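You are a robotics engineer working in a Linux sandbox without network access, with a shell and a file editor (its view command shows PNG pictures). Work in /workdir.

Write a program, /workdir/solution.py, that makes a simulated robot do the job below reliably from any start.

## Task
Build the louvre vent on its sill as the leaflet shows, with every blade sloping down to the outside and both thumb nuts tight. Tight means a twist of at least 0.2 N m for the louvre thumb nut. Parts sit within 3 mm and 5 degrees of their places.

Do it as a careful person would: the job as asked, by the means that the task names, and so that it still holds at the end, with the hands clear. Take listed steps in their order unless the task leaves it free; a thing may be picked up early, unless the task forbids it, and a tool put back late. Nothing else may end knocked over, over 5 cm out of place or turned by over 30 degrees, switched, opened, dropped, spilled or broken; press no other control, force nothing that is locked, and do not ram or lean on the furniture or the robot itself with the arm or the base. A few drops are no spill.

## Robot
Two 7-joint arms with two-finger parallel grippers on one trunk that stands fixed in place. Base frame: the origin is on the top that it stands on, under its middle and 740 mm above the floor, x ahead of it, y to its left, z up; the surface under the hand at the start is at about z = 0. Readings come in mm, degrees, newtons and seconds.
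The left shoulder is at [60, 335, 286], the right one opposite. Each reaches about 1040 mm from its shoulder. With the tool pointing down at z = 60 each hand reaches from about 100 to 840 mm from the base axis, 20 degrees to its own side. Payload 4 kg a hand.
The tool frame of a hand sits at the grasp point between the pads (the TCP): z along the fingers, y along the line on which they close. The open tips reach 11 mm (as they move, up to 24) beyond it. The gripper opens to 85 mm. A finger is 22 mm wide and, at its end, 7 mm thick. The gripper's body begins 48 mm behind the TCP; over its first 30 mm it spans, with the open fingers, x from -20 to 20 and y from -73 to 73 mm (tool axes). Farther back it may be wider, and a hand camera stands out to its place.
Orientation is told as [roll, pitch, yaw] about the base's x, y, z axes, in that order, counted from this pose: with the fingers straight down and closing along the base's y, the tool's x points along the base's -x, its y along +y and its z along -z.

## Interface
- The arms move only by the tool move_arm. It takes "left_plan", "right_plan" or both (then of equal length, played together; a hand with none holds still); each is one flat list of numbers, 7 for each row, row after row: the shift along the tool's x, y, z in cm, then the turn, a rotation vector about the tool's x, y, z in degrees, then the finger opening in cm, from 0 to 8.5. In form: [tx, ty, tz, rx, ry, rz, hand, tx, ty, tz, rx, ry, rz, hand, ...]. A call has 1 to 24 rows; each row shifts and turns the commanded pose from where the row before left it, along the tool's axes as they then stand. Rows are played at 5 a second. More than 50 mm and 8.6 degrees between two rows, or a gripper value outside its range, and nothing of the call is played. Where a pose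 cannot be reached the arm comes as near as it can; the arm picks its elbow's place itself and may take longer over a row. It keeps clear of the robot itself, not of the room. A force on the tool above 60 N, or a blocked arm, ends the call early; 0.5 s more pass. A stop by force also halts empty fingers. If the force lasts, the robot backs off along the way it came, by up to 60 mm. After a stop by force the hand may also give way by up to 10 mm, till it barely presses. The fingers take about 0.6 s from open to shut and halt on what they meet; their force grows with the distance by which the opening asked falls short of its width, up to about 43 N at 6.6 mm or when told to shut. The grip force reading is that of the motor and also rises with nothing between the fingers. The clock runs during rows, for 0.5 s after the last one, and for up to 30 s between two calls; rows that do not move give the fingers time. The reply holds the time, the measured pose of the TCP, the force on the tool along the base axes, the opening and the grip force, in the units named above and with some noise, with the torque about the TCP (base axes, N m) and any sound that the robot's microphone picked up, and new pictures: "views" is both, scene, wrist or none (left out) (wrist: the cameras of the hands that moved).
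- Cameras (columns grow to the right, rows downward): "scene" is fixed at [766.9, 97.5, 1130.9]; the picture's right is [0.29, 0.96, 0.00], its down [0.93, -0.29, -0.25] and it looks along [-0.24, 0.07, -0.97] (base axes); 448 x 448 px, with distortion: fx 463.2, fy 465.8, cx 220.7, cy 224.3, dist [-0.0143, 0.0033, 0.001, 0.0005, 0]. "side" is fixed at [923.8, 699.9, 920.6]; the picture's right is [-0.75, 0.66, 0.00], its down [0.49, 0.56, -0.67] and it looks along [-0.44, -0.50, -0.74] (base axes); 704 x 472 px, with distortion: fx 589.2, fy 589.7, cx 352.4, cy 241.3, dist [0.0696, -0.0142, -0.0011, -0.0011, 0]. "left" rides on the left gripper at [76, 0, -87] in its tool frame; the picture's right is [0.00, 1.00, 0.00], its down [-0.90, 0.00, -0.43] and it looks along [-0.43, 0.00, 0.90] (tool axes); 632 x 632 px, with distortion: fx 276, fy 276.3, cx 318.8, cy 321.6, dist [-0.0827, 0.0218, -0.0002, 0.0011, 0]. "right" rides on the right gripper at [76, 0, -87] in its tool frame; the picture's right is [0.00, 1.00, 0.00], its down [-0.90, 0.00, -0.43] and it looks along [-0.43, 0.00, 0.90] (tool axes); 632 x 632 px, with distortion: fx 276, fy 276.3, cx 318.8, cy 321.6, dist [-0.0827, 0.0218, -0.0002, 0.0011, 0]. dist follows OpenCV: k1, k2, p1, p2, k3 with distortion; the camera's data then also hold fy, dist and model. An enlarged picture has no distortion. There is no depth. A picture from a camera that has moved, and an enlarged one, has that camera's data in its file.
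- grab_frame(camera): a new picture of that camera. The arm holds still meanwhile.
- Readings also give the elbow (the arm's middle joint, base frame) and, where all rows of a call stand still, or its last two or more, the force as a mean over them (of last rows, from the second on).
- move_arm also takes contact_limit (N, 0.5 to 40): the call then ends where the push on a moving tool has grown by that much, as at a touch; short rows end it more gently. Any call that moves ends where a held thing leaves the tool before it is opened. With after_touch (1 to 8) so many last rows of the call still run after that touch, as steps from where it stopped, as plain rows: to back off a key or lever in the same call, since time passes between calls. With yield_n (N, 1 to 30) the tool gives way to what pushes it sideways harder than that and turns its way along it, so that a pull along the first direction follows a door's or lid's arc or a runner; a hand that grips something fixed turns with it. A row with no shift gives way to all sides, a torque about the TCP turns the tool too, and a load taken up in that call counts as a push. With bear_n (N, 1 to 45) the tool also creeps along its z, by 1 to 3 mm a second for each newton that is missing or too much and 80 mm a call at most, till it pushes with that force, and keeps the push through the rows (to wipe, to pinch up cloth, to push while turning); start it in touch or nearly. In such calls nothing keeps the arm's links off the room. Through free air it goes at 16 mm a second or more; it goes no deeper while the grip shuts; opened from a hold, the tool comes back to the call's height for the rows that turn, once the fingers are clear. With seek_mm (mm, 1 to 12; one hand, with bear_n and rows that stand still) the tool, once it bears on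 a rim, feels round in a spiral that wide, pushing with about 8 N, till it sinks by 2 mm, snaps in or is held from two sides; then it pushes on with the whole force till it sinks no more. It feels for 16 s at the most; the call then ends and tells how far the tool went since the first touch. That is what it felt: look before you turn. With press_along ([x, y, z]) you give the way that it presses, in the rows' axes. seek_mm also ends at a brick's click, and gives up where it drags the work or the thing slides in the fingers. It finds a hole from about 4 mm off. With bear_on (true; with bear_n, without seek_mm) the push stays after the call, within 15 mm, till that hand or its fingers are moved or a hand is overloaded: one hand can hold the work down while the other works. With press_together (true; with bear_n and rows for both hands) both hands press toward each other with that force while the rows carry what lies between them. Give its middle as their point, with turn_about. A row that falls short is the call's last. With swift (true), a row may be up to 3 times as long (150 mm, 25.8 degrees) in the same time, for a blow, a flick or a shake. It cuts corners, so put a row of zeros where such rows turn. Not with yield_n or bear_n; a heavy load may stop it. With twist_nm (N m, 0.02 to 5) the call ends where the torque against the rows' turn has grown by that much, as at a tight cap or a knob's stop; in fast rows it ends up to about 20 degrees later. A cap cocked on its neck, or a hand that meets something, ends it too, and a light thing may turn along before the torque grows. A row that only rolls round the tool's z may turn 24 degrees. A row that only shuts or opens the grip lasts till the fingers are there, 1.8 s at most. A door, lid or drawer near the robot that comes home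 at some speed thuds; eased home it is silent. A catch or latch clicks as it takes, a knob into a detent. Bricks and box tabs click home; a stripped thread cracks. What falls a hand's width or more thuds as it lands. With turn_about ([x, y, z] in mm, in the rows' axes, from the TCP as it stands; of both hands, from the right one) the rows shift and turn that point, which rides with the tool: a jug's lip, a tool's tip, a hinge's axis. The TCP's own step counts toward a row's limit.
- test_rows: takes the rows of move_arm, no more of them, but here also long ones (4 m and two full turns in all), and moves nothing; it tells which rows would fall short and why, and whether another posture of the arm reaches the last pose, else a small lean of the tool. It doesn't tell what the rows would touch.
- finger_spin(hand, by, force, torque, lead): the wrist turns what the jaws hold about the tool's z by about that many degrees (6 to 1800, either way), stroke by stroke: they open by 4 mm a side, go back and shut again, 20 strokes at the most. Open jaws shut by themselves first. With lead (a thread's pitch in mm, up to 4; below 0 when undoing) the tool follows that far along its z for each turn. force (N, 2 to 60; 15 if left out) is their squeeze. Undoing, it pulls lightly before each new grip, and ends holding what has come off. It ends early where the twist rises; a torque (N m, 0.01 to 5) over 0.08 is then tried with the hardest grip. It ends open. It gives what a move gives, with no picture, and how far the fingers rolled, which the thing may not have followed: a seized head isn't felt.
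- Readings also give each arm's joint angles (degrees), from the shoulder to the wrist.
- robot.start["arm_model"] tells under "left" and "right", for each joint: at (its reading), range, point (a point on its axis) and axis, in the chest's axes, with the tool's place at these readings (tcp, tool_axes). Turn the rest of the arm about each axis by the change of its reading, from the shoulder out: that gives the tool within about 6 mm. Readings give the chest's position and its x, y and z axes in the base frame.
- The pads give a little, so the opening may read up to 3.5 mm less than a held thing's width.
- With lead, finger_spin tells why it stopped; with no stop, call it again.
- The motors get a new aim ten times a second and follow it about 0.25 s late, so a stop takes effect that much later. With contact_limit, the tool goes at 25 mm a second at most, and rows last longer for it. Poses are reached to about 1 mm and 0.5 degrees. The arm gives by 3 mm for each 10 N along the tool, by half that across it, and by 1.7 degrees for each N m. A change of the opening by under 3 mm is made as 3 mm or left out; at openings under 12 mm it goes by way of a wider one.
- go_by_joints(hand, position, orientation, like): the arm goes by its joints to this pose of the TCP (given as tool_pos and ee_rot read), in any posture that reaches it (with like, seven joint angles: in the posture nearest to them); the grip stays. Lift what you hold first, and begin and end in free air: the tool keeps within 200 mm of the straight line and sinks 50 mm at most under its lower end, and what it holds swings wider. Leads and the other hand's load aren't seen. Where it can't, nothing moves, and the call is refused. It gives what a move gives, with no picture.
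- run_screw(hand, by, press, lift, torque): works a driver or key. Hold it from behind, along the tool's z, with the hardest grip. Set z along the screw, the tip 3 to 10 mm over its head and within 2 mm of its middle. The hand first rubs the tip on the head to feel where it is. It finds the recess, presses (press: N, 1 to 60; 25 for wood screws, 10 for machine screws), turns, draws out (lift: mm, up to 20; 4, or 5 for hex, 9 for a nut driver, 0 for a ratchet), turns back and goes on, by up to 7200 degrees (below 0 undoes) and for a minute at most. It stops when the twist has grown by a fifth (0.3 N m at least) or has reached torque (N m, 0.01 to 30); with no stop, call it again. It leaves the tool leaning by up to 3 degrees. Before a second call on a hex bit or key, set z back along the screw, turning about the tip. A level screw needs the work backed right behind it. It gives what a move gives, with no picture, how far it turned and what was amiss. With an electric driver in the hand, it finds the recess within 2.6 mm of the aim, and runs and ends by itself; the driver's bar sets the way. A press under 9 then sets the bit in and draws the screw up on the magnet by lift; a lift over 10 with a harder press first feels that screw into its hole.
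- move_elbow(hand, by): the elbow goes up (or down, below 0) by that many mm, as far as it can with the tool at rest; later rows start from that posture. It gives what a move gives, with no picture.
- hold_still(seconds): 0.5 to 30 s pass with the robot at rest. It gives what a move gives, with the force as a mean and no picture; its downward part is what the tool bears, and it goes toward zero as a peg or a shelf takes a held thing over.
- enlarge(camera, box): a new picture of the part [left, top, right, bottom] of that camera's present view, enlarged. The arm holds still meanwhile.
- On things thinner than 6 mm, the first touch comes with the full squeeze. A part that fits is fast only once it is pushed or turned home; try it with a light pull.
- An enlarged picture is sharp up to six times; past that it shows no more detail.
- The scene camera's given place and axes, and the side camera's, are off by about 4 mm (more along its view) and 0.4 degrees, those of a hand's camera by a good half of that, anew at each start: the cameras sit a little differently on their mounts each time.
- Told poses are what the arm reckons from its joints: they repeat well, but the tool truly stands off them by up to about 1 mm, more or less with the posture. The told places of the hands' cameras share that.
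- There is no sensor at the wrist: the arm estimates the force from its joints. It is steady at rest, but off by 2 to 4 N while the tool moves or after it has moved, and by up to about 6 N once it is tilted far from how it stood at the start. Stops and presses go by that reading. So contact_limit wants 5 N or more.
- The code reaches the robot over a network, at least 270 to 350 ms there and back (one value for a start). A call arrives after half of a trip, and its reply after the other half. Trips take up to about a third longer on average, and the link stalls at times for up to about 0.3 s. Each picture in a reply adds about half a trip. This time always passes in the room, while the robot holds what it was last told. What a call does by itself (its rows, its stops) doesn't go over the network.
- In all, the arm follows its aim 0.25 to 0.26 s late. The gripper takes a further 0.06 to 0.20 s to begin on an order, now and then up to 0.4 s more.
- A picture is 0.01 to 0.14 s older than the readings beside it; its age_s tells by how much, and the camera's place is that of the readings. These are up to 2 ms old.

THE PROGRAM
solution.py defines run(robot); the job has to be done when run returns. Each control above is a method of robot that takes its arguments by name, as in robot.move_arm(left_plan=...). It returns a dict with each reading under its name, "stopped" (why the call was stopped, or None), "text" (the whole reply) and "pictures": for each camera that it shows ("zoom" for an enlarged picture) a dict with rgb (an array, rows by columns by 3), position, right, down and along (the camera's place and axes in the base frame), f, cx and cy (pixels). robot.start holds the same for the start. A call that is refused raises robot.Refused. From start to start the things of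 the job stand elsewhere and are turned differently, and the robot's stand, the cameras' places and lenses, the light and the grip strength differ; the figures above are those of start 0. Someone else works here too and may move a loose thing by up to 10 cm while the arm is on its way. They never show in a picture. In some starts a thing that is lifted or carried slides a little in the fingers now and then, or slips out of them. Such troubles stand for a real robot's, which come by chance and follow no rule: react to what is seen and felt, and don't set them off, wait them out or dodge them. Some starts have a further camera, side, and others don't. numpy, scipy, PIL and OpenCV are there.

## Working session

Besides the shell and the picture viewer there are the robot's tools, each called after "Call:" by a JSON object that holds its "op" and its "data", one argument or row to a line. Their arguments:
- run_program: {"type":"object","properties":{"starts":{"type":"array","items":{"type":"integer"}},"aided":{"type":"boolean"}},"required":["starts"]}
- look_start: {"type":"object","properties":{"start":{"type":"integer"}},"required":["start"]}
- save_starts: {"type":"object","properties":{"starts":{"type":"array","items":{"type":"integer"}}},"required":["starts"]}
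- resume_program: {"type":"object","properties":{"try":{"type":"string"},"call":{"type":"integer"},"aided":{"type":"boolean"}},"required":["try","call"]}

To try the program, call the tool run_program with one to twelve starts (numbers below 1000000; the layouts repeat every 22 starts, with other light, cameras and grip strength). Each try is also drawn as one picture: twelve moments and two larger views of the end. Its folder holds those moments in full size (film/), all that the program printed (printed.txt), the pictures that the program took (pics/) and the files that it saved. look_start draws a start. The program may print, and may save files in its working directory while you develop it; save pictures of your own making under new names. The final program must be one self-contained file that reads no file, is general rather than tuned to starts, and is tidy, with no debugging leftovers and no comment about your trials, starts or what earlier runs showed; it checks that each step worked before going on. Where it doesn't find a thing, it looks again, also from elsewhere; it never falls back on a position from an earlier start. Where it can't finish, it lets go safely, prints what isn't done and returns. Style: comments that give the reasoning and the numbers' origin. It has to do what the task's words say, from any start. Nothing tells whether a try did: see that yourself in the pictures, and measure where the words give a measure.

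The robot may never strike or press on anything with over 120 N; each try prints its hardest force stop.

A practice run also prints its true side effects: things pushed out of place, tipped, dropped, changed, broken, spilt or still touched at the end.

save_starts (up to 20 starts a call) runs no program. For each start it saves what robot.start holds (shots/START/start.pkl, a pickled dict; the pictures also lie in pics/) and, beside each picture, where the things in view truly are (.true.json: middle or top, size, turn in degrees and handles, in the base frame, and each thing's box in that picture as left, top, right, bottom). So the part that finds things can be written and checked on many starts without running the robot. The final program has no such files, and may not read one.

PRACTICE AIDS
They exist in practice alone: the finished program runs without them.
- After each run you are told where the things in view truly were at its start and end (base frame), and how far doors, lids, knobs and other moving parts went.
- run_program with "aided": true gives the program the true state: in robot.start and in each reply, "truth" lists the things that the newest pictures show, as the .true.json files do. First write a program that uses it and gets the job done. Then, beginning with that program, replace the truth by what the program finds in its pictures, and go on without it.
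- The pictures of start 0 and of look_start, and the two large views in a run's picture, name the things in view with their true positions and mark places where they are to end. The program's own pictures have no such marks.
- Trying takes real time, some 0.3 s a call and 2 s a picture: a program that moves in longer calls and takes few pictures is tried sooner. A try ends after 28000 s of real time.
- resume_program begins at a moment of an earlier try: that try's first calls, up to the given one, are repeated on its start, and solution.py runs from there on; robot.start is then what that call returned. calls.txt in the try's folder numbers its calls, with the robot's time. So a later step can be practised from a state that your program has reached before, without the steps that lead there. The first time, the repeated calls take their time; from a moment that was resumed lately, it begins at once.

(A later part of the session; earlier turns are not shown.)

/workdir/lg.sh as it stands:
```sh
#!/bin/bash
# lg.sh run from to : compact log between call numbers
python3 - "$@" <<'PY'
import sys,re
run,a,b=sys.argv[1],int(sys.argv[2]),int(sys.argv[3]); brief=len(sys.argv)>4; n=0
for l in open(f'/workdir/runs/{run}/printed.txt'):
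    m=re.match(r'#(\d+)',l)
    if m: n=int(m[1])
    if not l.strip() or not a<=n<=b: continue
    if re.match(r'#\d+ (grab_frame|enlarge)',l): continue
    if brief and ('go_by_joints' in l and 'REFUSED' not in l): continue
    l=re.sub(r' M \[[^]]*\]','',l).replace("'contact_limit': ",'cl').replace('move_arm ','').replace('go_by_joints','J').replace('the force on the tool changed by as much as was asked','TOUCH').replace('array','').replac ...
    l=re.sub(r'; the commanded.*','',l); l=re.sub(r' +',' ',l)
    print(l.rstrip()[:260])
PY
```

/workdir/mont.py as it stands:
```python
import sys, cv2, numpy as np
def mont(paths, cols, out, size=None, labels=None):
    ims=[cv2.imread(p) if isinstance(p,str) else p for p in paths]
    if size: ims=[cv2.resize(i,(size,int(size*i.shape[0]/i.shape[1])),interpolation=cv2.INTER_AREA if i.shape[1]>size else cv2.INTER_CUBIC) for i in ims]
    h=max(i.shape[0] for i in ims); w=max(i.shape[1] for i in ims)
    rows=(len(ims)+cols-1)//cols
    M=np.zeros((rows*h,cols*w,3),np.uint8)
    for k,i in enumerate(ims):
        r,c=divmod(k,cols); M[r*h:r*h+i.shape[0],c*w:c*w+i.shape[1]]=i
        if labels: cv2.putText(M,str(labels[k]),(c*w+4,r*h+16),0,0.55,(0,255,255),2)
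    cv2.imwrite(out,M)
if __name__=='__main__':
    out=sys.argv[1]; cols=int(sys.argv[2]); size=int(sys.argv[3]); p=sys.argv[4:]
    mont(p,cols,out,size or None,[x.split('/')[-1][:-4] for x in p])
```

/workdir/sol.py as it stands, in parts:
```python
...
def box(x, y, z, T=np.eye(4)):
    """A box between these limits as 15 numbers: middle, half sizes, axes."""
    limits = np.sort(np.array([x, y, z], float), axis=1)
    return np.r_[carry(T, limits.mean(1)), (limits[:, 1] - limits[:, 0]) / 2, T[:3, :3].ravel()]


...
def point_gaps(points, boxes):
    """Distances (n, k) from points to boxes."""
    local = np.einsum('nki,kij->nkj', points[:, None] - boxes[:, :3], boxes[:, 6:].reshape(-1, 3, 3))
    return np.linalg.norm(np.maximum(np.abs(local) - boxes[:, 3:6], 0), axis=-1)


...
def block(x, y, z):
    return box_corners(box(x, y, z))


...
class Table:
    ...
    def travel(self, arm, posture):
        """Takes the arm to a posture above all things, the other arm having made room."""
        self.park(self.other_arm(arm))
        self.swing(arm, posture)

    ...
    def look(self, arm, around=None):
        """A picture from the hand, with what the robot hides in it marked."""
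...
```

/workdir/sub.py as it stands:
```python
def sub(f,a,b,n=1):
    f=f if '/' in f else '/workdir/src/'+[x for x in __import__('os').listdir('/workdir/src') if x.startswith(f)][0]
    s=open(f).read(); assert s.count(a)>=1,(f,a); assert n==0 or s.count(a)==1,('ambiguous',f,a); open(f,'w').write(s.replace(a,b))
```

```bash
cd /workdir && python3 - <<'EOF'
from sub import sub
sub('d_', '''BASE = {s''', '''# The robot does not let an arm reach round the back of the pole.
BEHIND = box((-400, 0), (-20, 20), (0, 1200))
BASE = {s''')
sub('d_', "gaps = point_gaps(flat, np.r_[obstacles, other])", "gaps = point_gaps(flat, np.r_[obstacles, other, [BEHIND]])")
sub('f_', '''                self.travel(arm, q[best])
                pictures.append(self.look(arm, size and target + block(*[(-size, size)] * 3)))
''', '''                try:
                    self.travel(arm, q[best])
                except Trouble as trouble:
                    print(f'a view is left out: {trouble}')
                    continue
                pictures.append(self.look(arm, size and target + block(*[(-size, size)] * 3)))
''')
EOF
./lg.sh 022_start331 318 470 b | grep -v "locate\|frame" | cut -c1-220
```

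```text
#318 1271s right {} [266.9,-54.9,89.9] [0.2,45.4,-45.0] F [-0.8,-1.0,2.6] gap 56.4 0.0
#319 1273s right {cl14} [266.5,-54.2,120.7] [0.3,45.3,-44.9] F [0.7,-1.9,2.9] gap 56.4 0.0
#320 1280s right {cl14} [267.3,-55.1,257.4] [0.3,45.3,-44.9] F [0.4,-2.7,2.6] gap 56.4 0.0
 seated grey holder 0.61 0.96 [ 0.35 0.32 2.18 0.7 -0.06 -0.38]
=== fitted 4 at call 321
 PLAN ('black holder',-1,1) black holder True left 0.47 lean 45.0 45.0 [ 673.03 -237.94 20. ]
#327 1303s left {cl14} [669.4,-235.8,85.9] [0.1,45.0,132.5] F [-1.4,-1.3,-0.8] gap 56.0 0.0
#329 1307s left {cl14} [668.3,-236.3,30.6] [0.1,45.0,132.5] F [1.2,-0.4,-0.3] gap 56.0 0.0
#330 1309s left {} [668.3,-236.2,30.4] [0.1,45.0,132.5] F [0.9,-0.3,-0.5] gap 40.0 26.6
#331 1320s left {cl14} [669.2,-235.0,263.7] [0.0,45.0,132.5] F [-1.1,-0.2,-2.8] gap 40.0 26.4
 held black holder 0.99 [-0.24 0.16 -1.17 -0.26 -0.01 0.26]
 slide [0.24 0.16 1.17 0.26 0.01 0.26]
#336 1327s left {cl14} [412.9,-200.1,230.9] [-0.1,45.0,135.1] F [0.9,-0.2,-0.8] gap 40.0 26.6
#337 1330s left {cl8} [412.4,-200.6,224.9] [-0.1,45.1,135.1] F [0.1,-1.6,-0.2] gap 40.0 26.4 stopped in row 8 (left hand): TOUCH
#338 1343s left {'bear_n': 10,'seek_mm': 3} [411.8,-200.3,145.1] [-0.1,45.2,135.1] F [-4.2,0.1,0.9] gap 40.0 26.9
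#339 1348s left {cl8} [412.4,-199.6,178.3] [0.1,44.4,135.3] F [-3.7,0.1,-3.3] gap 40.0 26.7
#340 1351s left {cl8} [412.6,-200.0,194.3] [0.2,44.4,135.4] F [-2.7,0.5,-1.0] gap 40.0 27.1
#341 1356s left {cl20} [412.1,-200.3,95.2] [0.1,44.6,135.3] F [-4.5,2.9,-0.1] gap 40.0 26.4
#342 1358s left {cl8} [412.2,-199.9,90.2] [0.1,44.9,135.3] F [-5.5,3.1,3.9] gap 40.0 26.4
 at seat [ 1.19 -0.22 0.87 0.07 -0.12 -0. ]
#343 1360s left {} [412.3,-200.0,90.6] [0.0,45.0,135.3] F [-1.7,-1.8,0.0] gap 56.4 0.0
#344 1362s left {cl14} [412.9,-200.5,121.1] [0.0,45.0,135.3] F [0.1,0.2,-1.8] gap 56.4 0.1
#345 1368s left {cl14} [412.5,-200.0,255.7] [0.0,45.0,135.3] F [0.5,-1.1,-0.8] gap 56.4 0.1
 seated black holder 0.55 0.92 [-0.61 0.14 3.89 -0.82 0.95 -0.06]
setback: the black holder is not seen in its place
=== fitted 4 at call 346
 seated black holder 0.54 0.54 [ 0.93 -2.49 0.02 -0.17 -1.73 0.24]
 hunt black holder []
 hunt black holder [(0.21,[169.0,458.0,20.0]),(0.21,[183.0,450.0,16.0]),(0.21,[169.0,454.0,20.0]),(0.25,[182.0,453.0,20.0]),(0.24,[173.0,458.0,20.0])]
 identify black holder [0.04,0.04,0.03,0.05,0.05,0.04,0.11,0.11,0.1,0.09,-0.04] 0.76 [ 63.35 493.66 32.79] [-0.11 0.63 -0.77] [-0.58 0.58 0.57]
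=== fitted 4 at call 401
 PLAN ('black holder',-1,1) black holder False right 0.49 lean 15.0 15.0 [ 573.91 -108.32 20. ]
#407 1592s right {cl14} [576.1,-116.2,89.6] [0.0,-15.1,99.2] F [0.3,-1.0,0.6] gap 56.4 0.0
#409 1596s right {cl14} [575.7,-116.2,33.6] [0.0,-15.1,99.2] F [-0.4,-0.5,1.3] gap 56.4 0.1
#410 1598s right {} [575.9,-116.6,34.2] [-0.1,-15.0,99.2] F [-0.3,-0.4,1.4] gap 40.0 26.6
#411 1608s right {cl14} [575.7,-116.6,267.2] [-0.1,-15.0,99.2] F [-0.6,-1.3,-0.7] gap 40.0 26.7
 held black holder 0.98 [-1.06 0.51 1.24 -0.01 3.21 0.14]
 slide [1.06 0.51 1.24 0.01 3.21 0.14]
#416 1629s right {cl14} [739.8,-289.8,60.6] [0.1,-18.4,-89.8] F [-0.3,-0.7,0.1] gap 40.0 26.9
#417 1633s right {cl8} [740.5,-289.6,36.1] [-0.2,-18.3,-89.8] F [-0.1,1.3,4.4] gap 40.0 26.1
 at seat [ 0.34 0.65 0.4 -0.14 -0.09 0.01]
#418 1634s right {} [740.0,-289.4,33.3] [-0.2,-18.3,-89.8] F [0.7,-0.6,1.2] gap 56.4 0.1
#419 1636s right {cl14} [739.9,-289.3,63.5] [-0.1,-18.2,-89.8] F [0.9,-1.6,0.9] gap 56.4 0.0
#420 1645s right {cl14} [740.9,-289.3,266.0] [15.2,-17.1,-94.4] F [1.1,-1.3,-0.5] gap 56.4 0.0
=== fitted 4 at call 420
 PLAN ('black holder',-1,1) black holder True right 0.43 lean 40.0 40.0 [ 740. -300. 20.]
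#424 1663s right {cl14} [740.7,-303.5,86.7] [0.3,-40.2,90.0] F [-1.0,-2.4,0.4] gap 56.4 0.0
#426 1667s right {cl14} [740.8,-304.2,32.3] [-0.2,-40.0,90.3] F [-0.2,-1.6,0.7] gap 56.4 0.1
#427 1669s right {} [740.8,-304.2,32.3] [-0.2,-40.0,90.3] F [-0.4,-1.4,0.9] gap 40.0 26.5
#428 1679s right {cl14} [739.7,-304.7,269.7] [-19.5,-39.1,102.4] F [-1.2,-1.9,-0.3] gap 40.0 26.4
 held black holder 0.99 [ 0.73 0.46 -0.73 0.02 -0.24 0.07]
 slide [0.73 0.46 0.73 0.02 0.24 0.07]
#433 1691s right {cl14} [413.3,-200.1,233.2] [-0.1,-39.8,-44.8] F [-0.7,-1.1,-0.8] gap 40.0 26.8
#434 1696s right {cl8} [413.2,-200.2,197.6] [-0.2,-39.6,-44.7] F [-1.6,0.3,-1.5] gap 40.0 26.8
#435 1700s right {cl20} [412.7,-200.5,131.3] [-0.1,-39.7,-44.9] F [0.1,-0.3,-1.4] gap 40.0 26.4 stopped in row 4 (right hand): TOUCH
#436 1702s right {cl8} [412.9,-200.2,130.5] [-0.1,-39.8,-44.9] F [0.4,-0.4,0.0] gap 40.0 27.1 stopped in row 5 (right hand): TOUCH
#437 1720s right {'bear_n': 10,'seek_mm': 3} [411.1,-201.4,130.4] [1.1,-40.3,-44.3] F [2.1,-0.2,6.7] gap 40.0 26.5
#438 1721s right {cl8} [411.3,-201.3,130.4] [1.0,-40.4,-45.3] F [2.1,0.8,-1.7] gap 40.0 26.6 stopped in row 4 (right hand): TOUCH
#439 1739s right {'bear_n': 10,'seek_mm': 3} [411.4,-200.0,129.9] [0.4,-40.5,-46.3] F [-0.6,-2.1,7.3] gap 40.0 26.1
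#440 1740s right {cl8} [411.5,-199.9,130.1] [0.3,-40.2,-45.1] F [0.2,-1.9,0.1] gap 40.0 26.3 stopped in row 4 (right hand): TOUCH
#441 1758s right {'bear_n': 10,'seek_mm': 3} [411.1,-199.9,129.7] [0.1,-41.0,-46.4] F [7.9,-7.5,8.4] gap 40.0 26.3
#442 1759s right {cl8} [410.4,-200.1,129.9] [0.3,-41.0,-45.6] F [0.6,-1.3,0.1] gap 40.0 26.6 stopped in row 3 (right hand): TOUCH
black holder: it does not go on
#443 1764s right {cl14} [413.5,-200.6,233.0] [-0.1,-39.7,-45.3] F [0.3,-1.4,-0.9] gap 40.0 26.3
#444 1766s right {cl14} [412.0,-199.7,264.4] [0.0,-39.7,-45.3] F [-1.7,-2.1,-1.2] gap 40.0 26.5
 held black holder 0.98 [-0.76 0.46 -2.46 0.07 0.72 -0.1 ]
 slide [0.76 0.46 2.46 0.07 0.72 0.1 ]
#448 1771s right {cl14} [413.0,-201.4,230.5] [0.2,-40.8,-44.9] F [-0.4,-0.8,-0.5] gap 40.0 26.2
#449 1776s right {cl8} [412.1,-200.5,196.2] [0.3,-41.2,-44.9] F [1.0,0.1,-2.0] gap 40.0 26.5
#450 1781s right {cl20} [412.4,-200.3,129.1] [0.3,-41.2,-45.0] F [-0.1,-0.1,-0.5] gap 40.0 26.5 stopped in row 4 (right hand): TOUCH
#451 1783s right {cl8} [412.4,-200.1,127.6] [0.4,-41.6,-45.1] F [-0.2,-1.4,-0.6] gap 40.0 26.4 stopped in row 5 (right hand): TOUCH
#452 1800s right {'bear_n': 10,'seek_mm': 3} [411.7,-201.2,127.2] [1.7,-42.0,-45.5] F [-3.2,4.3,5.7] gap 40.0 26.5
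#453 1802s right {cl8} [412.1,-200.8,127.1] [1.5,-42.1,-45.4] F [-0.6,-0.7,-0.2] gap 40.0 26.4 stopped in row 4 (right hand): TOUCH
#454 1819s right {'bear_n': 10,'seek_mm': 3} [409.4,-200.8,126.9] [1.4,-43.1,-45.4] F [7.2,-5.3,7.1] gap 40.0 26.4
#455 1821s right {cl8} [410.0,-199.9,126.7] [1.1,-43.4,-46.0] F [1.9,-0.4,0.1] gap 40.0 26.4 stopped in row 4 (right hand): TOUCH
#456 1838s right {'bear_n': 10,'seek_mm': 3} [409.1,-201.8,126.8] [1.9,-44.0,-46.6] F [5.9,-3.5,5.2] gap 40.0 26.5
#457 1840s right {cl8} [409.6,-201.3,126.9] [1.5,-43.6,-47.0] F [3.1,-2.7,-1.1] gap 40.0 26.4 stopped in row 3 (right hand): TOUCH
black holder: it does not go on
#458 1845s right {cl14} [409.5,-201.3,230.3] [0.6,-40.4,-45.4] F [-0.1,-0.1,-2.9] gap 40.0 25.9
#459 1847s right {cl14} [408.5,-200.9,264.5] [0.3,-39.4,-45.6] F [0.4,-1.3,-1.4] gap 40.0 26.8
 held black holder 0.95 [-3.48 0.45 -4.62 0.15 3.33 -0.16]
 slide [3.48 0.45 4.62 0.15 3.33 0.16]
#464 1866s right {cl14} [741.3,-303.4,50.3] [0.0,-43.4,89.9] F [-0.6,-2.8,1.1] gap 40.0 26.5
#465 1871s right {cl8} [740.9,-303.7,26.7] [0.2,-43.7,89.9] F [-1.2,-2.5,3.5] gap 40.0 26.4
 at seat [-0.01 0.62 1.55 0.08 0.37 -0.07]
#466 1873s right {} [740.7,-303.7,26.5] [0.3,-43.7,89.9] F [-1.5,-3.2,-0.4] gap 56.4 0.1
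#467 1875s right {cl14} [740.9,-304.0,57.6] [0.2,-43.6,90.0] F [0.2,-1.9,-1.2] gap 56.4 0.0
#468 1884s right {cl14} [741.4,-305.1,264.6] [-19.6,-42.7,103.9] F [-0.4,-3.5,-1.1] gap 56.4 0.1
setback: the black holder did not get to its place
=== fitted 4 at call 468
```

```bash
cd /workdir && ls runs/022_start331/fit_3[4-9]* runs/022_start331/fit_4[6-9]*; ./lg.sh 022_start331 468 490 b | cut -c1-200; python3 mont.py v/a.png 4 370 runs/022_start331/fit_346* runs/022_start331/fit_35*
```

```text
runs/022_start331/fit_346_0_holder.jpg
runs/022_start331/fit_355_0_holder.jpg
runs/022_start331/fit_355_1_holder.jpg
runs/022_start331/fit_355_2_holder.jpg
runs/022_start331/fit_463_0_holder.jpg
runs/022_start331/fit_475_0_holder.jpg
runs/022_start331/fit_475_1_holder.jpg
runs/022_start331/fit_475_2_holder.jpg
runs/022_start331/fit_486_0_blade.jpg
runs/022_start331/fit_486_1_blade.jpg
runs/022_start331/fit_492_0_blade.jpg
runs/022_start331/fit_492_1_blade.jpg
runs/022_start331/fit_499_0_blade.jpg
#468 1884s right {cl14} [741.4,-305.1,264.6] [-19.6,-42.7,103.9] F [-0.4,-3.5,-1.1] gap 56.4 0.1
setback: the black holder did not get to its place
=== fitted 4 at call 468
 seated black holder 0.66 0.66 [ 2.23 -0.63 0.5 -0.08 -0.12 1.38]
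=== fitted 5 at call 475
 PLAN ('blade',0,1) blade True left 0.65 lean 0.0 35.0 [449.99 -21.16 30.5 ]
 locate blade 0.85 1.0 [ 0.26 -0.49 0. -0. -0. -0.12]
#481 1941s left {cl14} [451.0,-22.4,112.9] [-0.1,-0.1,135.5] F [-0.1,1.7,1.2] gap 20.4 0.0
 locate blade 0.79 1.0 [-0.42 -0.33 0. -0. -0. -0.07]
#483 1945s left {cl14} [450.2,-21.7,58.0] [0.4,0.1,135.4] F [-0.7,-0.5,0.6] gap 20.4 0.0
#484 1946s left {} [450.4,-21.2,57.8] [0.4,0.1,135.4] F [-0.5,0.2,-0.7] gap 4.4 24.2
 held blade 0.94 [-0.24 0.33 -0.51 -0.01 0.31 -0.03]
#487 1957s left {cl14} [449.5,-20.6,283.3] [0.4,0.1,135.5] F [0.3,1.1,-1.4] gap 4.4 23.6
 frame 0.82 [ 0.24 1.02 -0.27 0.01 0.06 -0.06]
```

View /workdir/v/a.png

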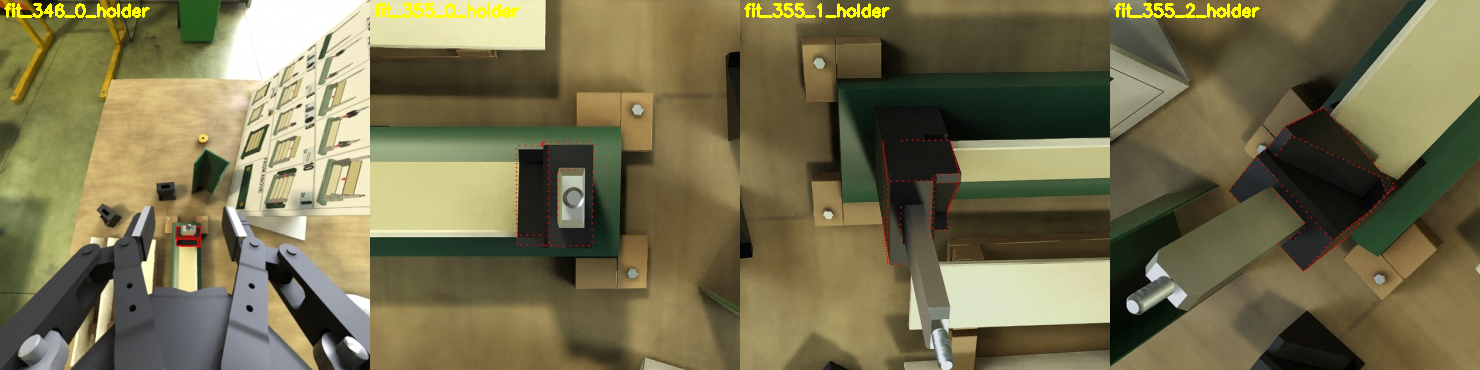

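```bash
cd /workdir && ./lg.sh 022_start342 236 475 b | grep -v "frame\|cl14" | cut -c1-230
```

```text
 locate blade 0.81 0.93 [ 2.97 0.58 -0. 0. 0. 0.01]
 locate blade 0.63 1.0 [-3.13 -0.06 0. 0. -0. -0.04]
#241 1017s right {} [463.4,139.2,58.2] [0.1,-0.1,92.7] F [-0.2,0.0,-0.1] gap 4.5 25.9
 held blade 0.95 [ 0.26 0.65 -1.57 0.17 -0.07 -0.05]
#246 1027s right {} [442.3,163.8,159.9] [-5.1,-0.3,103.1] F [-0.7,0.7,-1.7] gap 30.8 0.0
setback: DEV dropped the blade from 101 at [434. 212. 132.]
=== fitted 2 at call 246
 hunt blade [(0.79,[419.0,204.0,2.0]),(0.17,[642.0,326.0,2.0])]
 identify blade [0.59,0.75,0.4,0.34,0.25,0.23,0.18,0.76] 0.75 [418.57 204.86 8.77] [-0.05 1. 0.05] [ 1. 0.05 -0.02]
=== fitted 2 at call 269
 PLAN ('blade',0,0) blade True right 0.24 lean 0.0 35.0 [497.54 190.97 30.5 ]
 locate blade 0.82 1.0 [-0.8 0.58 0. -0. -0. -0.02]
 locate blade 0.65 1.0 [ 0.46 0.06 0. -0. -0. -0.01]
#278 1171s right {} [498.4,140.7,57.7] [0.1,0.0,92.9] F [-0.9,0.3,-1.0] gap 4.5 26.3
 held blade 0.96 [ 0. 0.54 -2.25 0.12 -0.18 0.2 ]
 held blade 0.96 [-0.06 0.61 -2. 0.11 -0.37 -0.17]
 slide [0.06 0.07 0.25 0.01 0.19 0.37]
#288 1203s right {cl8} [336.1,219.2,72.8] [35.2,0.5,-90.1] F [-1.6,1.7,0.0] gap 4.5 26.0
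#289 1205s right {cl8} [336.6,219.6,66.2] [35.3,0.1,-90.3] F [-2.3,1.7,2.4] gap 4.5 25.9
 at seat [ 0.15 0.35 -0.79 0.32 -0.25 0.13]
#290 1206s right {} [336.3,219.3,64.8] [35.3,0.6,-90.3] F [-3.2,1.8,-0.6] gap 20.7 0.1
 seated blade 0.74 0.84 [-1.97 0.1 0.04 -0.27 1.27 0.55]
=== fitted 3 at call 293
 PLAN ('grey holder',1,1) grey holder True left 0.47 lean 45.0 45.0 [528.76 451.77 20. ]
 locate grey holder 0.65 0.94 [-0.99 -0.01 0. -0. 0. -0.14]
 locate grey holder 0.56 0.99 [ 0.64 -0.22 0. -0. 0. -0.03]
#302 1253s left {} [528.1,447.6,30.7] [-0.3,45.3,-86.4] F [-1.0,0.7,-1.0] gap 40.0 28.0
 held grey holder 0.99 [ 1.2 0.5 -1.24 -0.14 -0.59 0.16]
 slide [1.2 0.5 1.24 0.14 0.59 0.16]
#308 1275s left {cl8} [349.7,271.8,195.7] [0.3,45.3,-89.8] F [0.1,-0.5,0.2] gap 40.0 28.3
#309 1280s left {cl20} [350.2,271.5,94.3] [0.2,45.2,-89.9] F [0.8,-3.5,0.0] gap 40.0 28.1
#310 1282s left {cl8} [349.7,271.6,90.4] [-0.1,45.2,-90.1] F [-0.4,-2.2,0.1] gap 40.0 28.2 stopped in row 5 (left hand): TOUCH
 at seat [-0.3 -0.23 0.86 0.09 0.38 -0.15]
#311 1283s left {} [350.2,273.2,90.0] [0.6,45.8,-89.6] F [-0.6,1.3,-0.5] gap 56.3 0.0
 seated grey holder 0.59 0.92 [-0.06 -0.12 -0.68 -1.15 0.6 -0.11]
=== fitted 4 at call 314
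 PLAN ('black holder',-1,1) black holder True left 0.44 lean 40.0 40.0 [533.59 -23.97 20. ]
 locate black holder 0.75 0.98 [ 0.97 -0.08 0. 0. 0. 0.12]
 locate black holder 0.77 0.99 [-0.31 -0.5 0. -0. -0. 0.21]
#321 1314s left {} [530.3,-20.5,31.2] [0.0,-40.0,-53.4] F [-1.4,-1.6,1.3] gap 40.0 28.8
 held black holder 0.98 [ 0.3 0.48 -1.51 -0.09 2.36 -0.06]
 slide [0.3 0.48 1.51 0.09 2.36 0.06]
#328 1338s left {cl8} [349.4,67.2,198.7] [0.3,-42.2,-90.6] F [-0.8,-1.2,-0.3] gap 40.0 27.7
#329 1343s left {cl20} [349.2,66.9,94.9] [-0.2,-42.3,-90.1] F [1.8,0.5,0.8] gap 40.0 28.2
#330 1344s left {cl8} [349.0,66.9,90.8] [-0.1,-42.3,-90.3] F [-1.6,1.8,4.4] gap 40.0 29.1
 at seat [ 0.36 0.16 0.2 0.04 -0.08 -0.2 ]
#331 1346s left {} [348.8,66.9,90.7] [-0.1,-42.3,-90.3] F [-1.5,-1.3,0.0] gap 56.3 0.0
 seated black holder 0.64 0.93 [ 0.17 0.32 0.61 -0.07 0.09 -0.14]
=== fitted 5 at call 334
 PLAN ('blade',0,1) blade True right 0.25 lean 15.0 37.7 [532.53 192.54 30.5 ]
 locate blade 0.79 1.0 [-0.47 0.13 -0. 0. -0. 0.1 ]
 locate blade 0.82 1.0 [ 0.05 0.34 0. 0. -0. -0.1 ]
#343 1394s right {} [532.2,164.0,57.4] [0.0,-14.7,92.6] F [-0.3,0.2,-0.5] gap 4.5 25.8
 held blade 0.99 [ 0.34 0.66 -1.08 0.16 -0.38 -0.08]
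REFUSED J it found no way there; nothing moved {'position': [445.0,95.0,396.0],'like': [43.0,39.0,-29.0,39.0,29.0,103.0,22.0]}
#347 1411s right {} [446.5,98.4,392.6] [8.7,-0.6,-105.6] F [-1.2,1.5,-1.8] gap 4.5 25.7
#348 1412s right {} [444.8,95.3,398.5] [9.9,-1.6,-99.4] F [-0.9,1.8,-2.9] gap 4.5 25.6
 held blade 0.89 [ 1.81 0.61 2. -0.3 4. -0.08]
 slide [1.49 0.04 3.07 0.47 4.39 0. ]
blade: it has slid in the fingers
 held blade 0.89 [ 1.81 0.61 2.03 -0.32 4.01 -0.08]
 slide [1.48 0.03 3.1 0.49 4.39 0.01]
blade: it has slid in the fingers
REFUSED J it found no way there; nothing moved {'position': [534.0,164.0,282.0],'like': [41.0,49.0,-0.0,37.0,-12.0,84.0,-128.0]}
#358 1440s right {} [523.8,160.3,289.6] [-3.3,-13.1,106.3] F [-1.0,0.3,-1.1] gap 4.5 26.1
#359 1441s right {} [533.2,164.2,283.3] [-0.2,-14.9,92.7] F [-1.2,0.4,-1.3] gap 4.5 25.9
 held blade 0.99 [ 0.38 0.66 -0.86 0. -0.3 -0.29]
 slide [0.04 0. 0.22 0.17 0.09 0.21]
#364 1456s right {cl8} [532.8,164.3,57.5] [-0.2,-15.2,92.7] F [-1.5,0.5,1.3] gap 4.5 25.8
 at seat [ 0.61 -0.23 -0.3 -0.09 -0.11 0.16]
#365 1457s right {} [532.4,163.9,56.5] [-0.1,-15.1,92.7] F [-2.1,0.7,-0.4] gap 20.7 0.0
setback: the blade did not get to its place
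=== fitted 5 at call 367
=== fitted 5 at call 367
 PLAN ('blade',0,1) blade True left 0.23 lean 15.0 37.7 [532.08 192.1 30.5 ]
 locate blade 0.8 0.98 [-1.66 -0.56 -0. -0. -0. -0.15]
 locate blade 0.81 0.85 [-4.17 -0.22 0. -0. 0. 0.01]
#375 1506s left {} [530.8,214.3,57.7] [0.0,-15.3,-87.3] F [-2.1,-0.7,2.0] gap 4.5 25.4
 held blade 0.73 [-1.28 0.63 -1.09 -0.23 -0.88 0.02]
 held blade 0.72 [-0.74 0.63 -1.73 -0.22 -1.7 -0.24]
 slide [0.53 0.01 0.65 0. 0.82 0.26]
#385 1533s left {cl8} [336.1,142.4,139.1] [-35.7,-11.9,98.1] F [-1.3,2.0,0.9] gap 4.5 25.0 stopped in row 5 (left hand): TOUCH
#386 1535s left {cl8} [336.4,143.4,135.4] [-35.9,-11.6,98.4] F [-0.4,2.3,1.7] gap 4.5 25.9 stopped in row 7 (left hand): TOUCH
blade: it does not get down to its ledges
 held blade 0.74 [-1.75 0.59 -1.85 -0.2 -1.62 -0.02]
 slide [0.48 0.04 0.75 0.03 0.74 0.04]
#394 1554s left {cl8} [338.2,138.7,111.0] [-35.9,-11.5,98.4] F [2.7,-1.4,0.9] gap 4.8 26.3
#395 1556s left {cl8} [337.6,138.6,105.3] [-36.0,-11.2,98.6] F [4.3,-2.1,2.8] gap 4.8 25.7
 at seat [ 1.19 -0.17 -0.63 0.2 -0.06 0.51]
#396 1558s left {} [337.9,138.7,105.1] [-36.1,-11.0,99.1] F [-0.3,-1.5,0.0] gap 20.7 0.0
 seated blade 0.21 0.47 [-1.62 -1.59 -0.71 -3.07 0.89 0.61]
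setback: the blade is not seen in its place
=== fitted 5 at call 399
 seated blade 0.26 0.38 [ 0.55 -6.6 4.89 -8.79 0.24 0.08]
 hunt blade []
 hunt blade []
=== fitted 5 at call 441
 PLAN ('blade',0,1) blade True left 0.29 lean 15.0 37.7 [567.48 194.14 30.5 ]
 locate blade 0.79 1.0 [-0.16 -0.07 0. -0. -0. -0.03]
 locate blade 0.77 0.98 [-0.3 -0.16 0. -0. -0. -0.11]
#449 1724s left {} [567.7,165.3,57.1] [-0.2,-14.7,92.9] F [0.6,-0.4,-0.5] gap 4.5 25.5
 held blade 0.97 [-0.15 0.57 -1.68 -0.12 -0.35 -0. ]
 held blade 0.87 [0.87 0.51 0.67 0.09 2.8 0.04]
 slide [1.03 0.07 2.35 0.21 3.15 0.04]
blade: it has slid in the fingers
 held blade 0.88 [0.87 0.5 0.8 0.07 2.81 0.05]
 slide [1.03 0.08 2.48 0.19 3.16 0.06]
blade: it has slid in the fingers
 held blade 0.99 [-0.14 0.61 -1.49 -0. -0.29 -0.04]
 slide [0. 0.03 0.19 0.11 0.06 0.03]
#468 1766s left {cl8} [568.4,164.0,57.2] [0.2,-14.9,92.6] F [-0.2,-1.3,3.3] gap 4.5 26.2
 at seat [-0.87 -0.36 -0.48 0.07 0.16 -0. ]
#469 1768s left {} [568.5,164.0,55.9] [0.2,-14.9,92.6] F [-0.3,0.4,-0.2] gap 20.7 0.0
setback: the blade did not get to its place
=== fitted 5 at call 471
```

View /workdir/runs/022_start342/film.png

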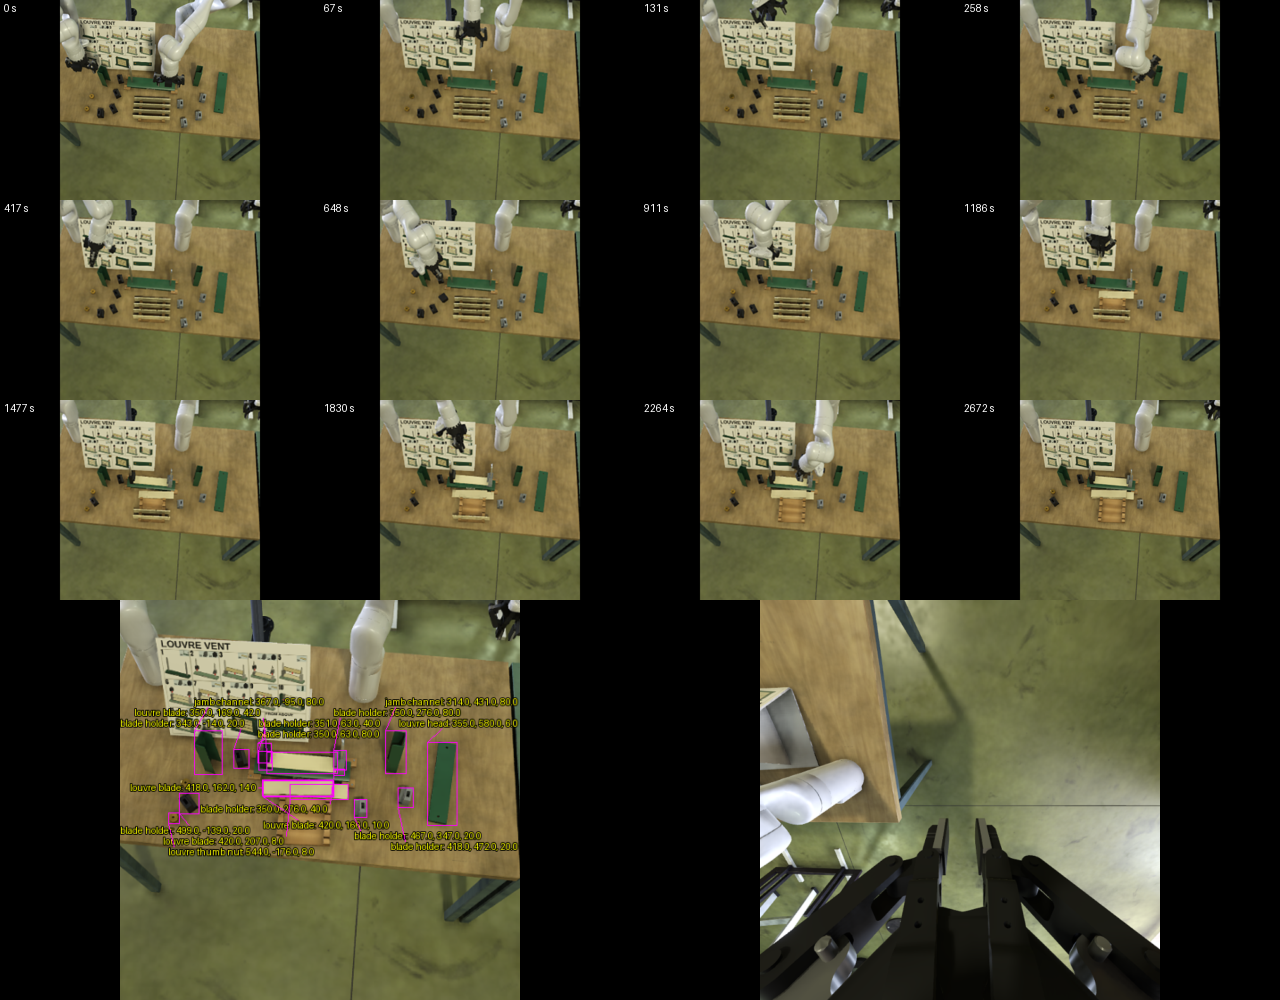

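```bash
cd /workdir && R=runs/022_start342; ls $R/fit_3[4-9]* $R/fit_5[7-9]*; python3 mont.py v/a.png 4 370 $R/fit_345_0* $R/fit_345_1* $R/fit_351_0* $R/fit_351_1* $R/fit_377_0* $R/fit_382_0* $R/fit_391_0* $R/fit_399*; ./lg.sh 022_start342 374 400 | cut -c1-200
```

```text
runs/022_start342/fit_345_0_blade.jpg
runs/022_start342/fit_345_1_blade.jpg
runs/022_start342/fit_352_0_blade.jpg
runs/022_start342/fit_352_1_blade.jpg
runs/022_start342/fit_356_0_blade.jpg
runs/022_start342/fit_356_1_blade.jpg
runs/022_start342/fit_362_0_blade.jpg
runs/022_start342/fit_362_1_blade.jpg
runs/022_start342/fit_377_0_blade.jpg
runs/022_start342/fit_377_1_blade.jpg
runs/022_start342/fit_383_0_blade.jpg
runs/022_start342/fit_383_1_blade.jpg
runs/022_start342/fit_392_0_blade.jpg
runs/022_start342/fit_392_1_blade.jpg
runs/022_start342/fit_399_0_blade.jpg
runs/022_start342/fit_573_0_blade.jpg
runs/022_start342/fit_573_1_blade.jpg
runs/022_start342/fit_573_2_blade.jpg
runs/022_start342/fit_573_3_blade.jpg
runs/022_start342/fit_581_0_blade.jpg
runs/022_start342/fit_581_1_blade.jpg
runs/022_start342/fit_587_0_blade.jpg
runs/022_start342/fit_587_1_blade.jpg
runs/022_start342/fit_594_0_blade.jpg
#374 1505s left {cl14} [531.3,214.8,56.8] [0.1,-14.9,-87.2] F [-1.6,-1.3,1.0] gap 20.4 0.0
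#375 1506s left {} [530.8,214.3,57.7] [0.0,-15.3,-87.3] F [-2.1,-0.7,2.0] gap 4.5 25.4
 held blade 0.73 [-1.28 0.63 -1.09 -0.23 -0.88 0.02]
#378 1517s left {cl14} [530.1,214.9,281.8] [0.2,-15.2,-87.3] F [-1.0,1.2,-1.3] gap 4.5 25.3
#379 1520s J left {'dq': 0} [365.8,181.3,408.2] [-12.5,-2.2,-172.5] F [0.7,-0.4,0.4] gap 4.5 25.8
#380 1524s J left {'dq': 3} [338.4,140.5,273.9] [-36.1,-12.2,98.9] F [0.1,0.0,0.8] gap 4.5 26.1
 frame 0.88 [-0.73 0.68 0.11 -0.01 0.07 -0.11]
 held blade 0.72 [-0.74 0.63 -1.73 -0.22 -1.7 -0.24]
 slide [0.53 0.01 0.65 0. 0.82 0.26]
#384 1531s left {cl14} [335.4,141.8,145.9] [-35.8,-11.8,98.1] F [-1.0,1.8,0.8] gap 4.5 25.9
#385 1533s left {cl8} [336.1,142.4,139.1] [-35.7,-11.9,98.1] F [-1.3,2.0,0.9] gap 4.5 25.0 stopped in row 5 (left hand): TOUCH
#386 1535s left {cl8} [336.4,143.4,135.4] [-35.9,-11.6,98.4] F [-0.4,2.3,1.7] gap 4.5 25.9 stopped in row 7 (left hand): TOUCH
blade: it does not get down to its ledges
#387 1536s left {cl14} [335.8,142.0,144.6] [-35.4,-12.6,97.8] F [0.8,4.9,-3.8] gap 4.5 25.6
#388 1542s left {cl14} [338.5,137.4,273.7] [-35.8,-12.4,98.2] F [-2.2,0.0,0.2] gap 4.5 25.7
#389 1544s J left {'dq': 3} [338.4,141.0,274.2] [-35.7,-12.4,98.7] F [-2.1,0.1,-1.1] gap 4.5 25.8
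 frame 0.89 [-0.48 0.03 0.23 -0.05 0.09 -0.06]
 held blade 0.74 [-1.75 0.59 -1.85 -0.2 -1.62 -0.02]
 slide [0.48 0.04 0.75 0.03 0.74 0.04]
#393 1551s left {cl14} [337.8,139.6,145.6] [-36.2,-11.3,98.5] F [-0.4,0.0,0.1] gap 4.5 25.7
#394 1554s left {cl8} [338.2,138.7,111.0] [-35.9,-11.5,98.4] F [2.7,-1.4,0.9] gap 4.8 26.3
#395 1556s left {cl8} [337.6,138.6,105.3] [-36.0,-11.2,98.6] F [4.3,-2.1,2.8] gap 4.8 25.7
 at seat [ 1.19 -0.17 -0.63 0.2 -0.06 0.51]
#396 1558s left {} [337.9,138.7,105.1] [-36.1,-11.0,99.1] F [-0.3,-1.5,0.0] gap 20.7 0.0
#397 1561s left {cl14} [321.4,130.4,129.2] [-35.9,-11.3,98.6] F [-0.2,-1.3,1.5] gap 20.7 0.1
#398 1567s left {cl14} [320.6,130.5,267.7] [-35.8,-11.3,98.7] F [0.0,-0.3,1.0] gap 20.7 0.1
 frame 0.45 [-0.6 0.65 0.56 0.04 0.05 -0.02]
 seated blade 0.21 0.47 [-1.62 -1.59 -0.71 -3.07 0.89 0.61]
setback: the blade is not seen in its place
=== fitted 5 at call 399
#400 1572s J left {'dq': 1} [305.7,213.7,344.8] [-0.3,8.0,134.8] F [-0.4,-1.5,-0.1] gap 20.7 0.0[ WARN:0@0.011] global loadsave.cpp:275 findDecoder imread_('runs/022_start342/fit_351_0*'): can't open/read file: check file path/integrity
[ WARN:0@0.011] global loadsave.cpp:275 findDecoder imread_('runs/022_start342/fit_351_1*'): can't open/read file: check file path/integrity
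[ WARN:0@0.013] global loadsave.cpp:275 findDecoder imread_('runs/022_start342/fit_382_0*'): can't open/read file: check file path/integrity
[ WARN:0@0.013] global loadsave.cpp:275 findDecoder imread_('runs/022_start342/fit_391_0*'): can't open/read file: check file path/integrity
Traceback (most recent call last):
  File "/workdir/mont.py", line 14, in <module>
    mont(p,cols,out,size or None,[x.split('/')[-1][:-4] for x in p])
    ~~~~^^^^^^^^^^^^^^^^^^^^^^^^^^^^^^^^^^^^^^^^^^^^^^^^^^^^^^^^^^^^
  File "/workdir/mont.py", line 4, in mont
    if size: ims=[cv2.resize(i,(size,int(size*i.shape[0]/i.shape[1])),interpolation=cv2.INTER_AREA if i.shape[1]>size else cv2.INTER_CUBIC) for i in ims]
                                              ^^^^^^^
AttributeError: 'NoneType' object has no attribute 'shape'
```

View /workdir/v/a.png

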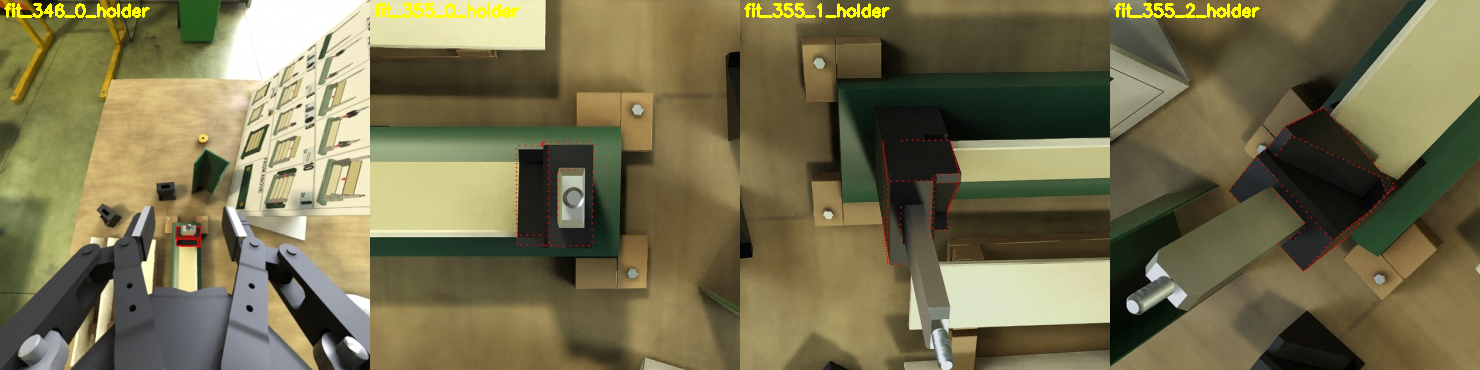

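```bash
cd /workdir && R=runs/022_start342; python3 mont.py v/a.png 4 370 $R/fit_345_0* $R/fit_345_1* $R/fit_352_0* $R/fit_352_1* $R/fit_377_0* $R/fit_383_0* $R/pics/390_left.png $R/fit_399*; ./lg.sh 022_start342 574 596 b| cut -c1-200
```

```text
 locate blade 0.83 1.0 [-1.05 -0.63 0. 0. -0. -0.03]
#576 2145s left {cl14} [566.2,199.3,110.9] [0.1,30.0,92.7] F [-0.2,-2.8,1.6] gap 20.7 0.0
 locate blade 0.6 1.0 [-0.53 0.19 0. -0. 0. 0. ]
#578 2149s left {cl14} [567.6,200.0,55.7] [0.0,30.0,92.7] F [-1.2,-1.8,2.8] gap 20.7 0.0
#579 2150s left {} [567.5,200.0,55.8] [0.0,30.0,92.6] F [-1.2,-1.7,3.0] gap 4.5 25.5
 held blade 0.97 [-0.31 0.57 -1.53 0.02 0.45 -0.05]
#582 2161s left {cl14} [566.8,200.5,281.6] [0.0,29.9,92.6] F [-0.5,-2.2,-0.1] gap 4.5 25.6
 frame 0.44 [-0.26 0.91 -0.22 0.13 0.02 -0.11]
 held blade 0.97 [-0.61 0.55 -1.05 0.06 0.71 -0.12]
 slide [0.31 0.03 0.48 0.04 0.26 0.07]
#588 2175s left {cl14} [336.3,162.5,144.8] [38.9,24.3,-71.8] F [-0.5,-3.0,-1.3] gap 4.5 25.4
#589 2179s left {cl8} [337.3,161.8,112.1] [39.1,23.6,-72.1] F [0.8,-1.4,0.2] gap 4.5 26.3
#590 2181s left {cl8} [338.9,162.3,108.1] [39.7,23.5,-71.8] F [2.2,-1.4,1.5] gap 4.5 25.8 stopped in row 5 (left hand): TOUCH
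 at seat [-0.33 4.52 0.87 0.98 -0.24 0.08]
#591 2182s left {} [339.2,161.9,108.0] [39.5,23.5,-71.7] F [-1.0,1.0,-1.4] gap 20.7 0.1
#592 2185s left {cl14} [321.5,145.9,129.1] [38.7,23.6,-72.2] F [-0.9,0.3,-0.5] gap 20.7 0.0
#593 2191s left {cl14} [324.4,146.6,267.5] [38.7,23.6,-72.2] F [-0.3,-1.5,-1.1] gap 20.7 0.1
 frame 0.89 [-0.99 -0.25 0.23 0.03 0.06 -0.08]
 seated blade 0.35 0.75 [-0.2 -0.1 3.63 -6.84 0.46 0.37]
setback: the blade is not seen in its place
=== fitted 5 at call 594[ WARN:0@0.018] global loadsave.cpp:275 findDecoder imread_('runs/022_start342/pics/390_left.png'): can't open/read file: check file path/integrity
Traceback (most recent call last):
  File "/workdir/mont.py", line 14, in <module>
    mont(p,cols,out,size or None,[x.split('/')[-1][:-4] for x in p])
    ~~~~^^^^^^^^^^^^^^^^^^^^^^^^^^^^^^^^^^^^^^^^^^^^^^^^^^^^^^^^^^^^
  File "/workdir/mont.py", line 4, in mont
    if size: ims=[cv2.resize(i,(size,int(size*i.shape[0]/i.shape[1])),interpolation=cv2.INTER_AREA if i.shape[1]>size else cv2.INTER_CUBIC) for i in ims]
                                              ^^^^^^^
AttributeError: 'NoneType' object has no attribute 'shape'
```

View /workdir/v/a.png

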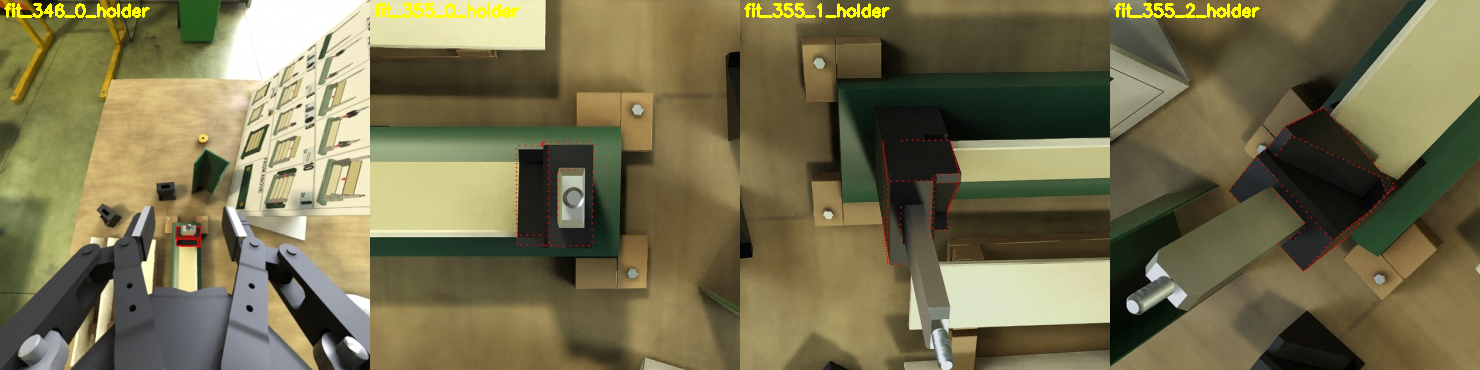

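```bash
cd /workdir && R=runs/022_start342; rm v/a.png; ls $R/pics | sed -n '1,400p' | tr '\n' ' ' | grep -o '3[89][0-9]_[a-z]*.png' | tr '\n' ' '; python3 mont.py v/a.png 4 370 $R/fit_345_0* $R/fit_345_1* $R/fit_352_0* $R/fit_352_1* $R/fit_377_0* $R/fit_383_0* $R/fit_399* $R/fit_594*; ls -la v/a.png
```

```text
387_left.png 392_right.png 394_right.png 398_zoom.png 399_zoom.png -rw-r--r-- 1 agent agent 1301817 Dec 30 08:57 v/a.png
```

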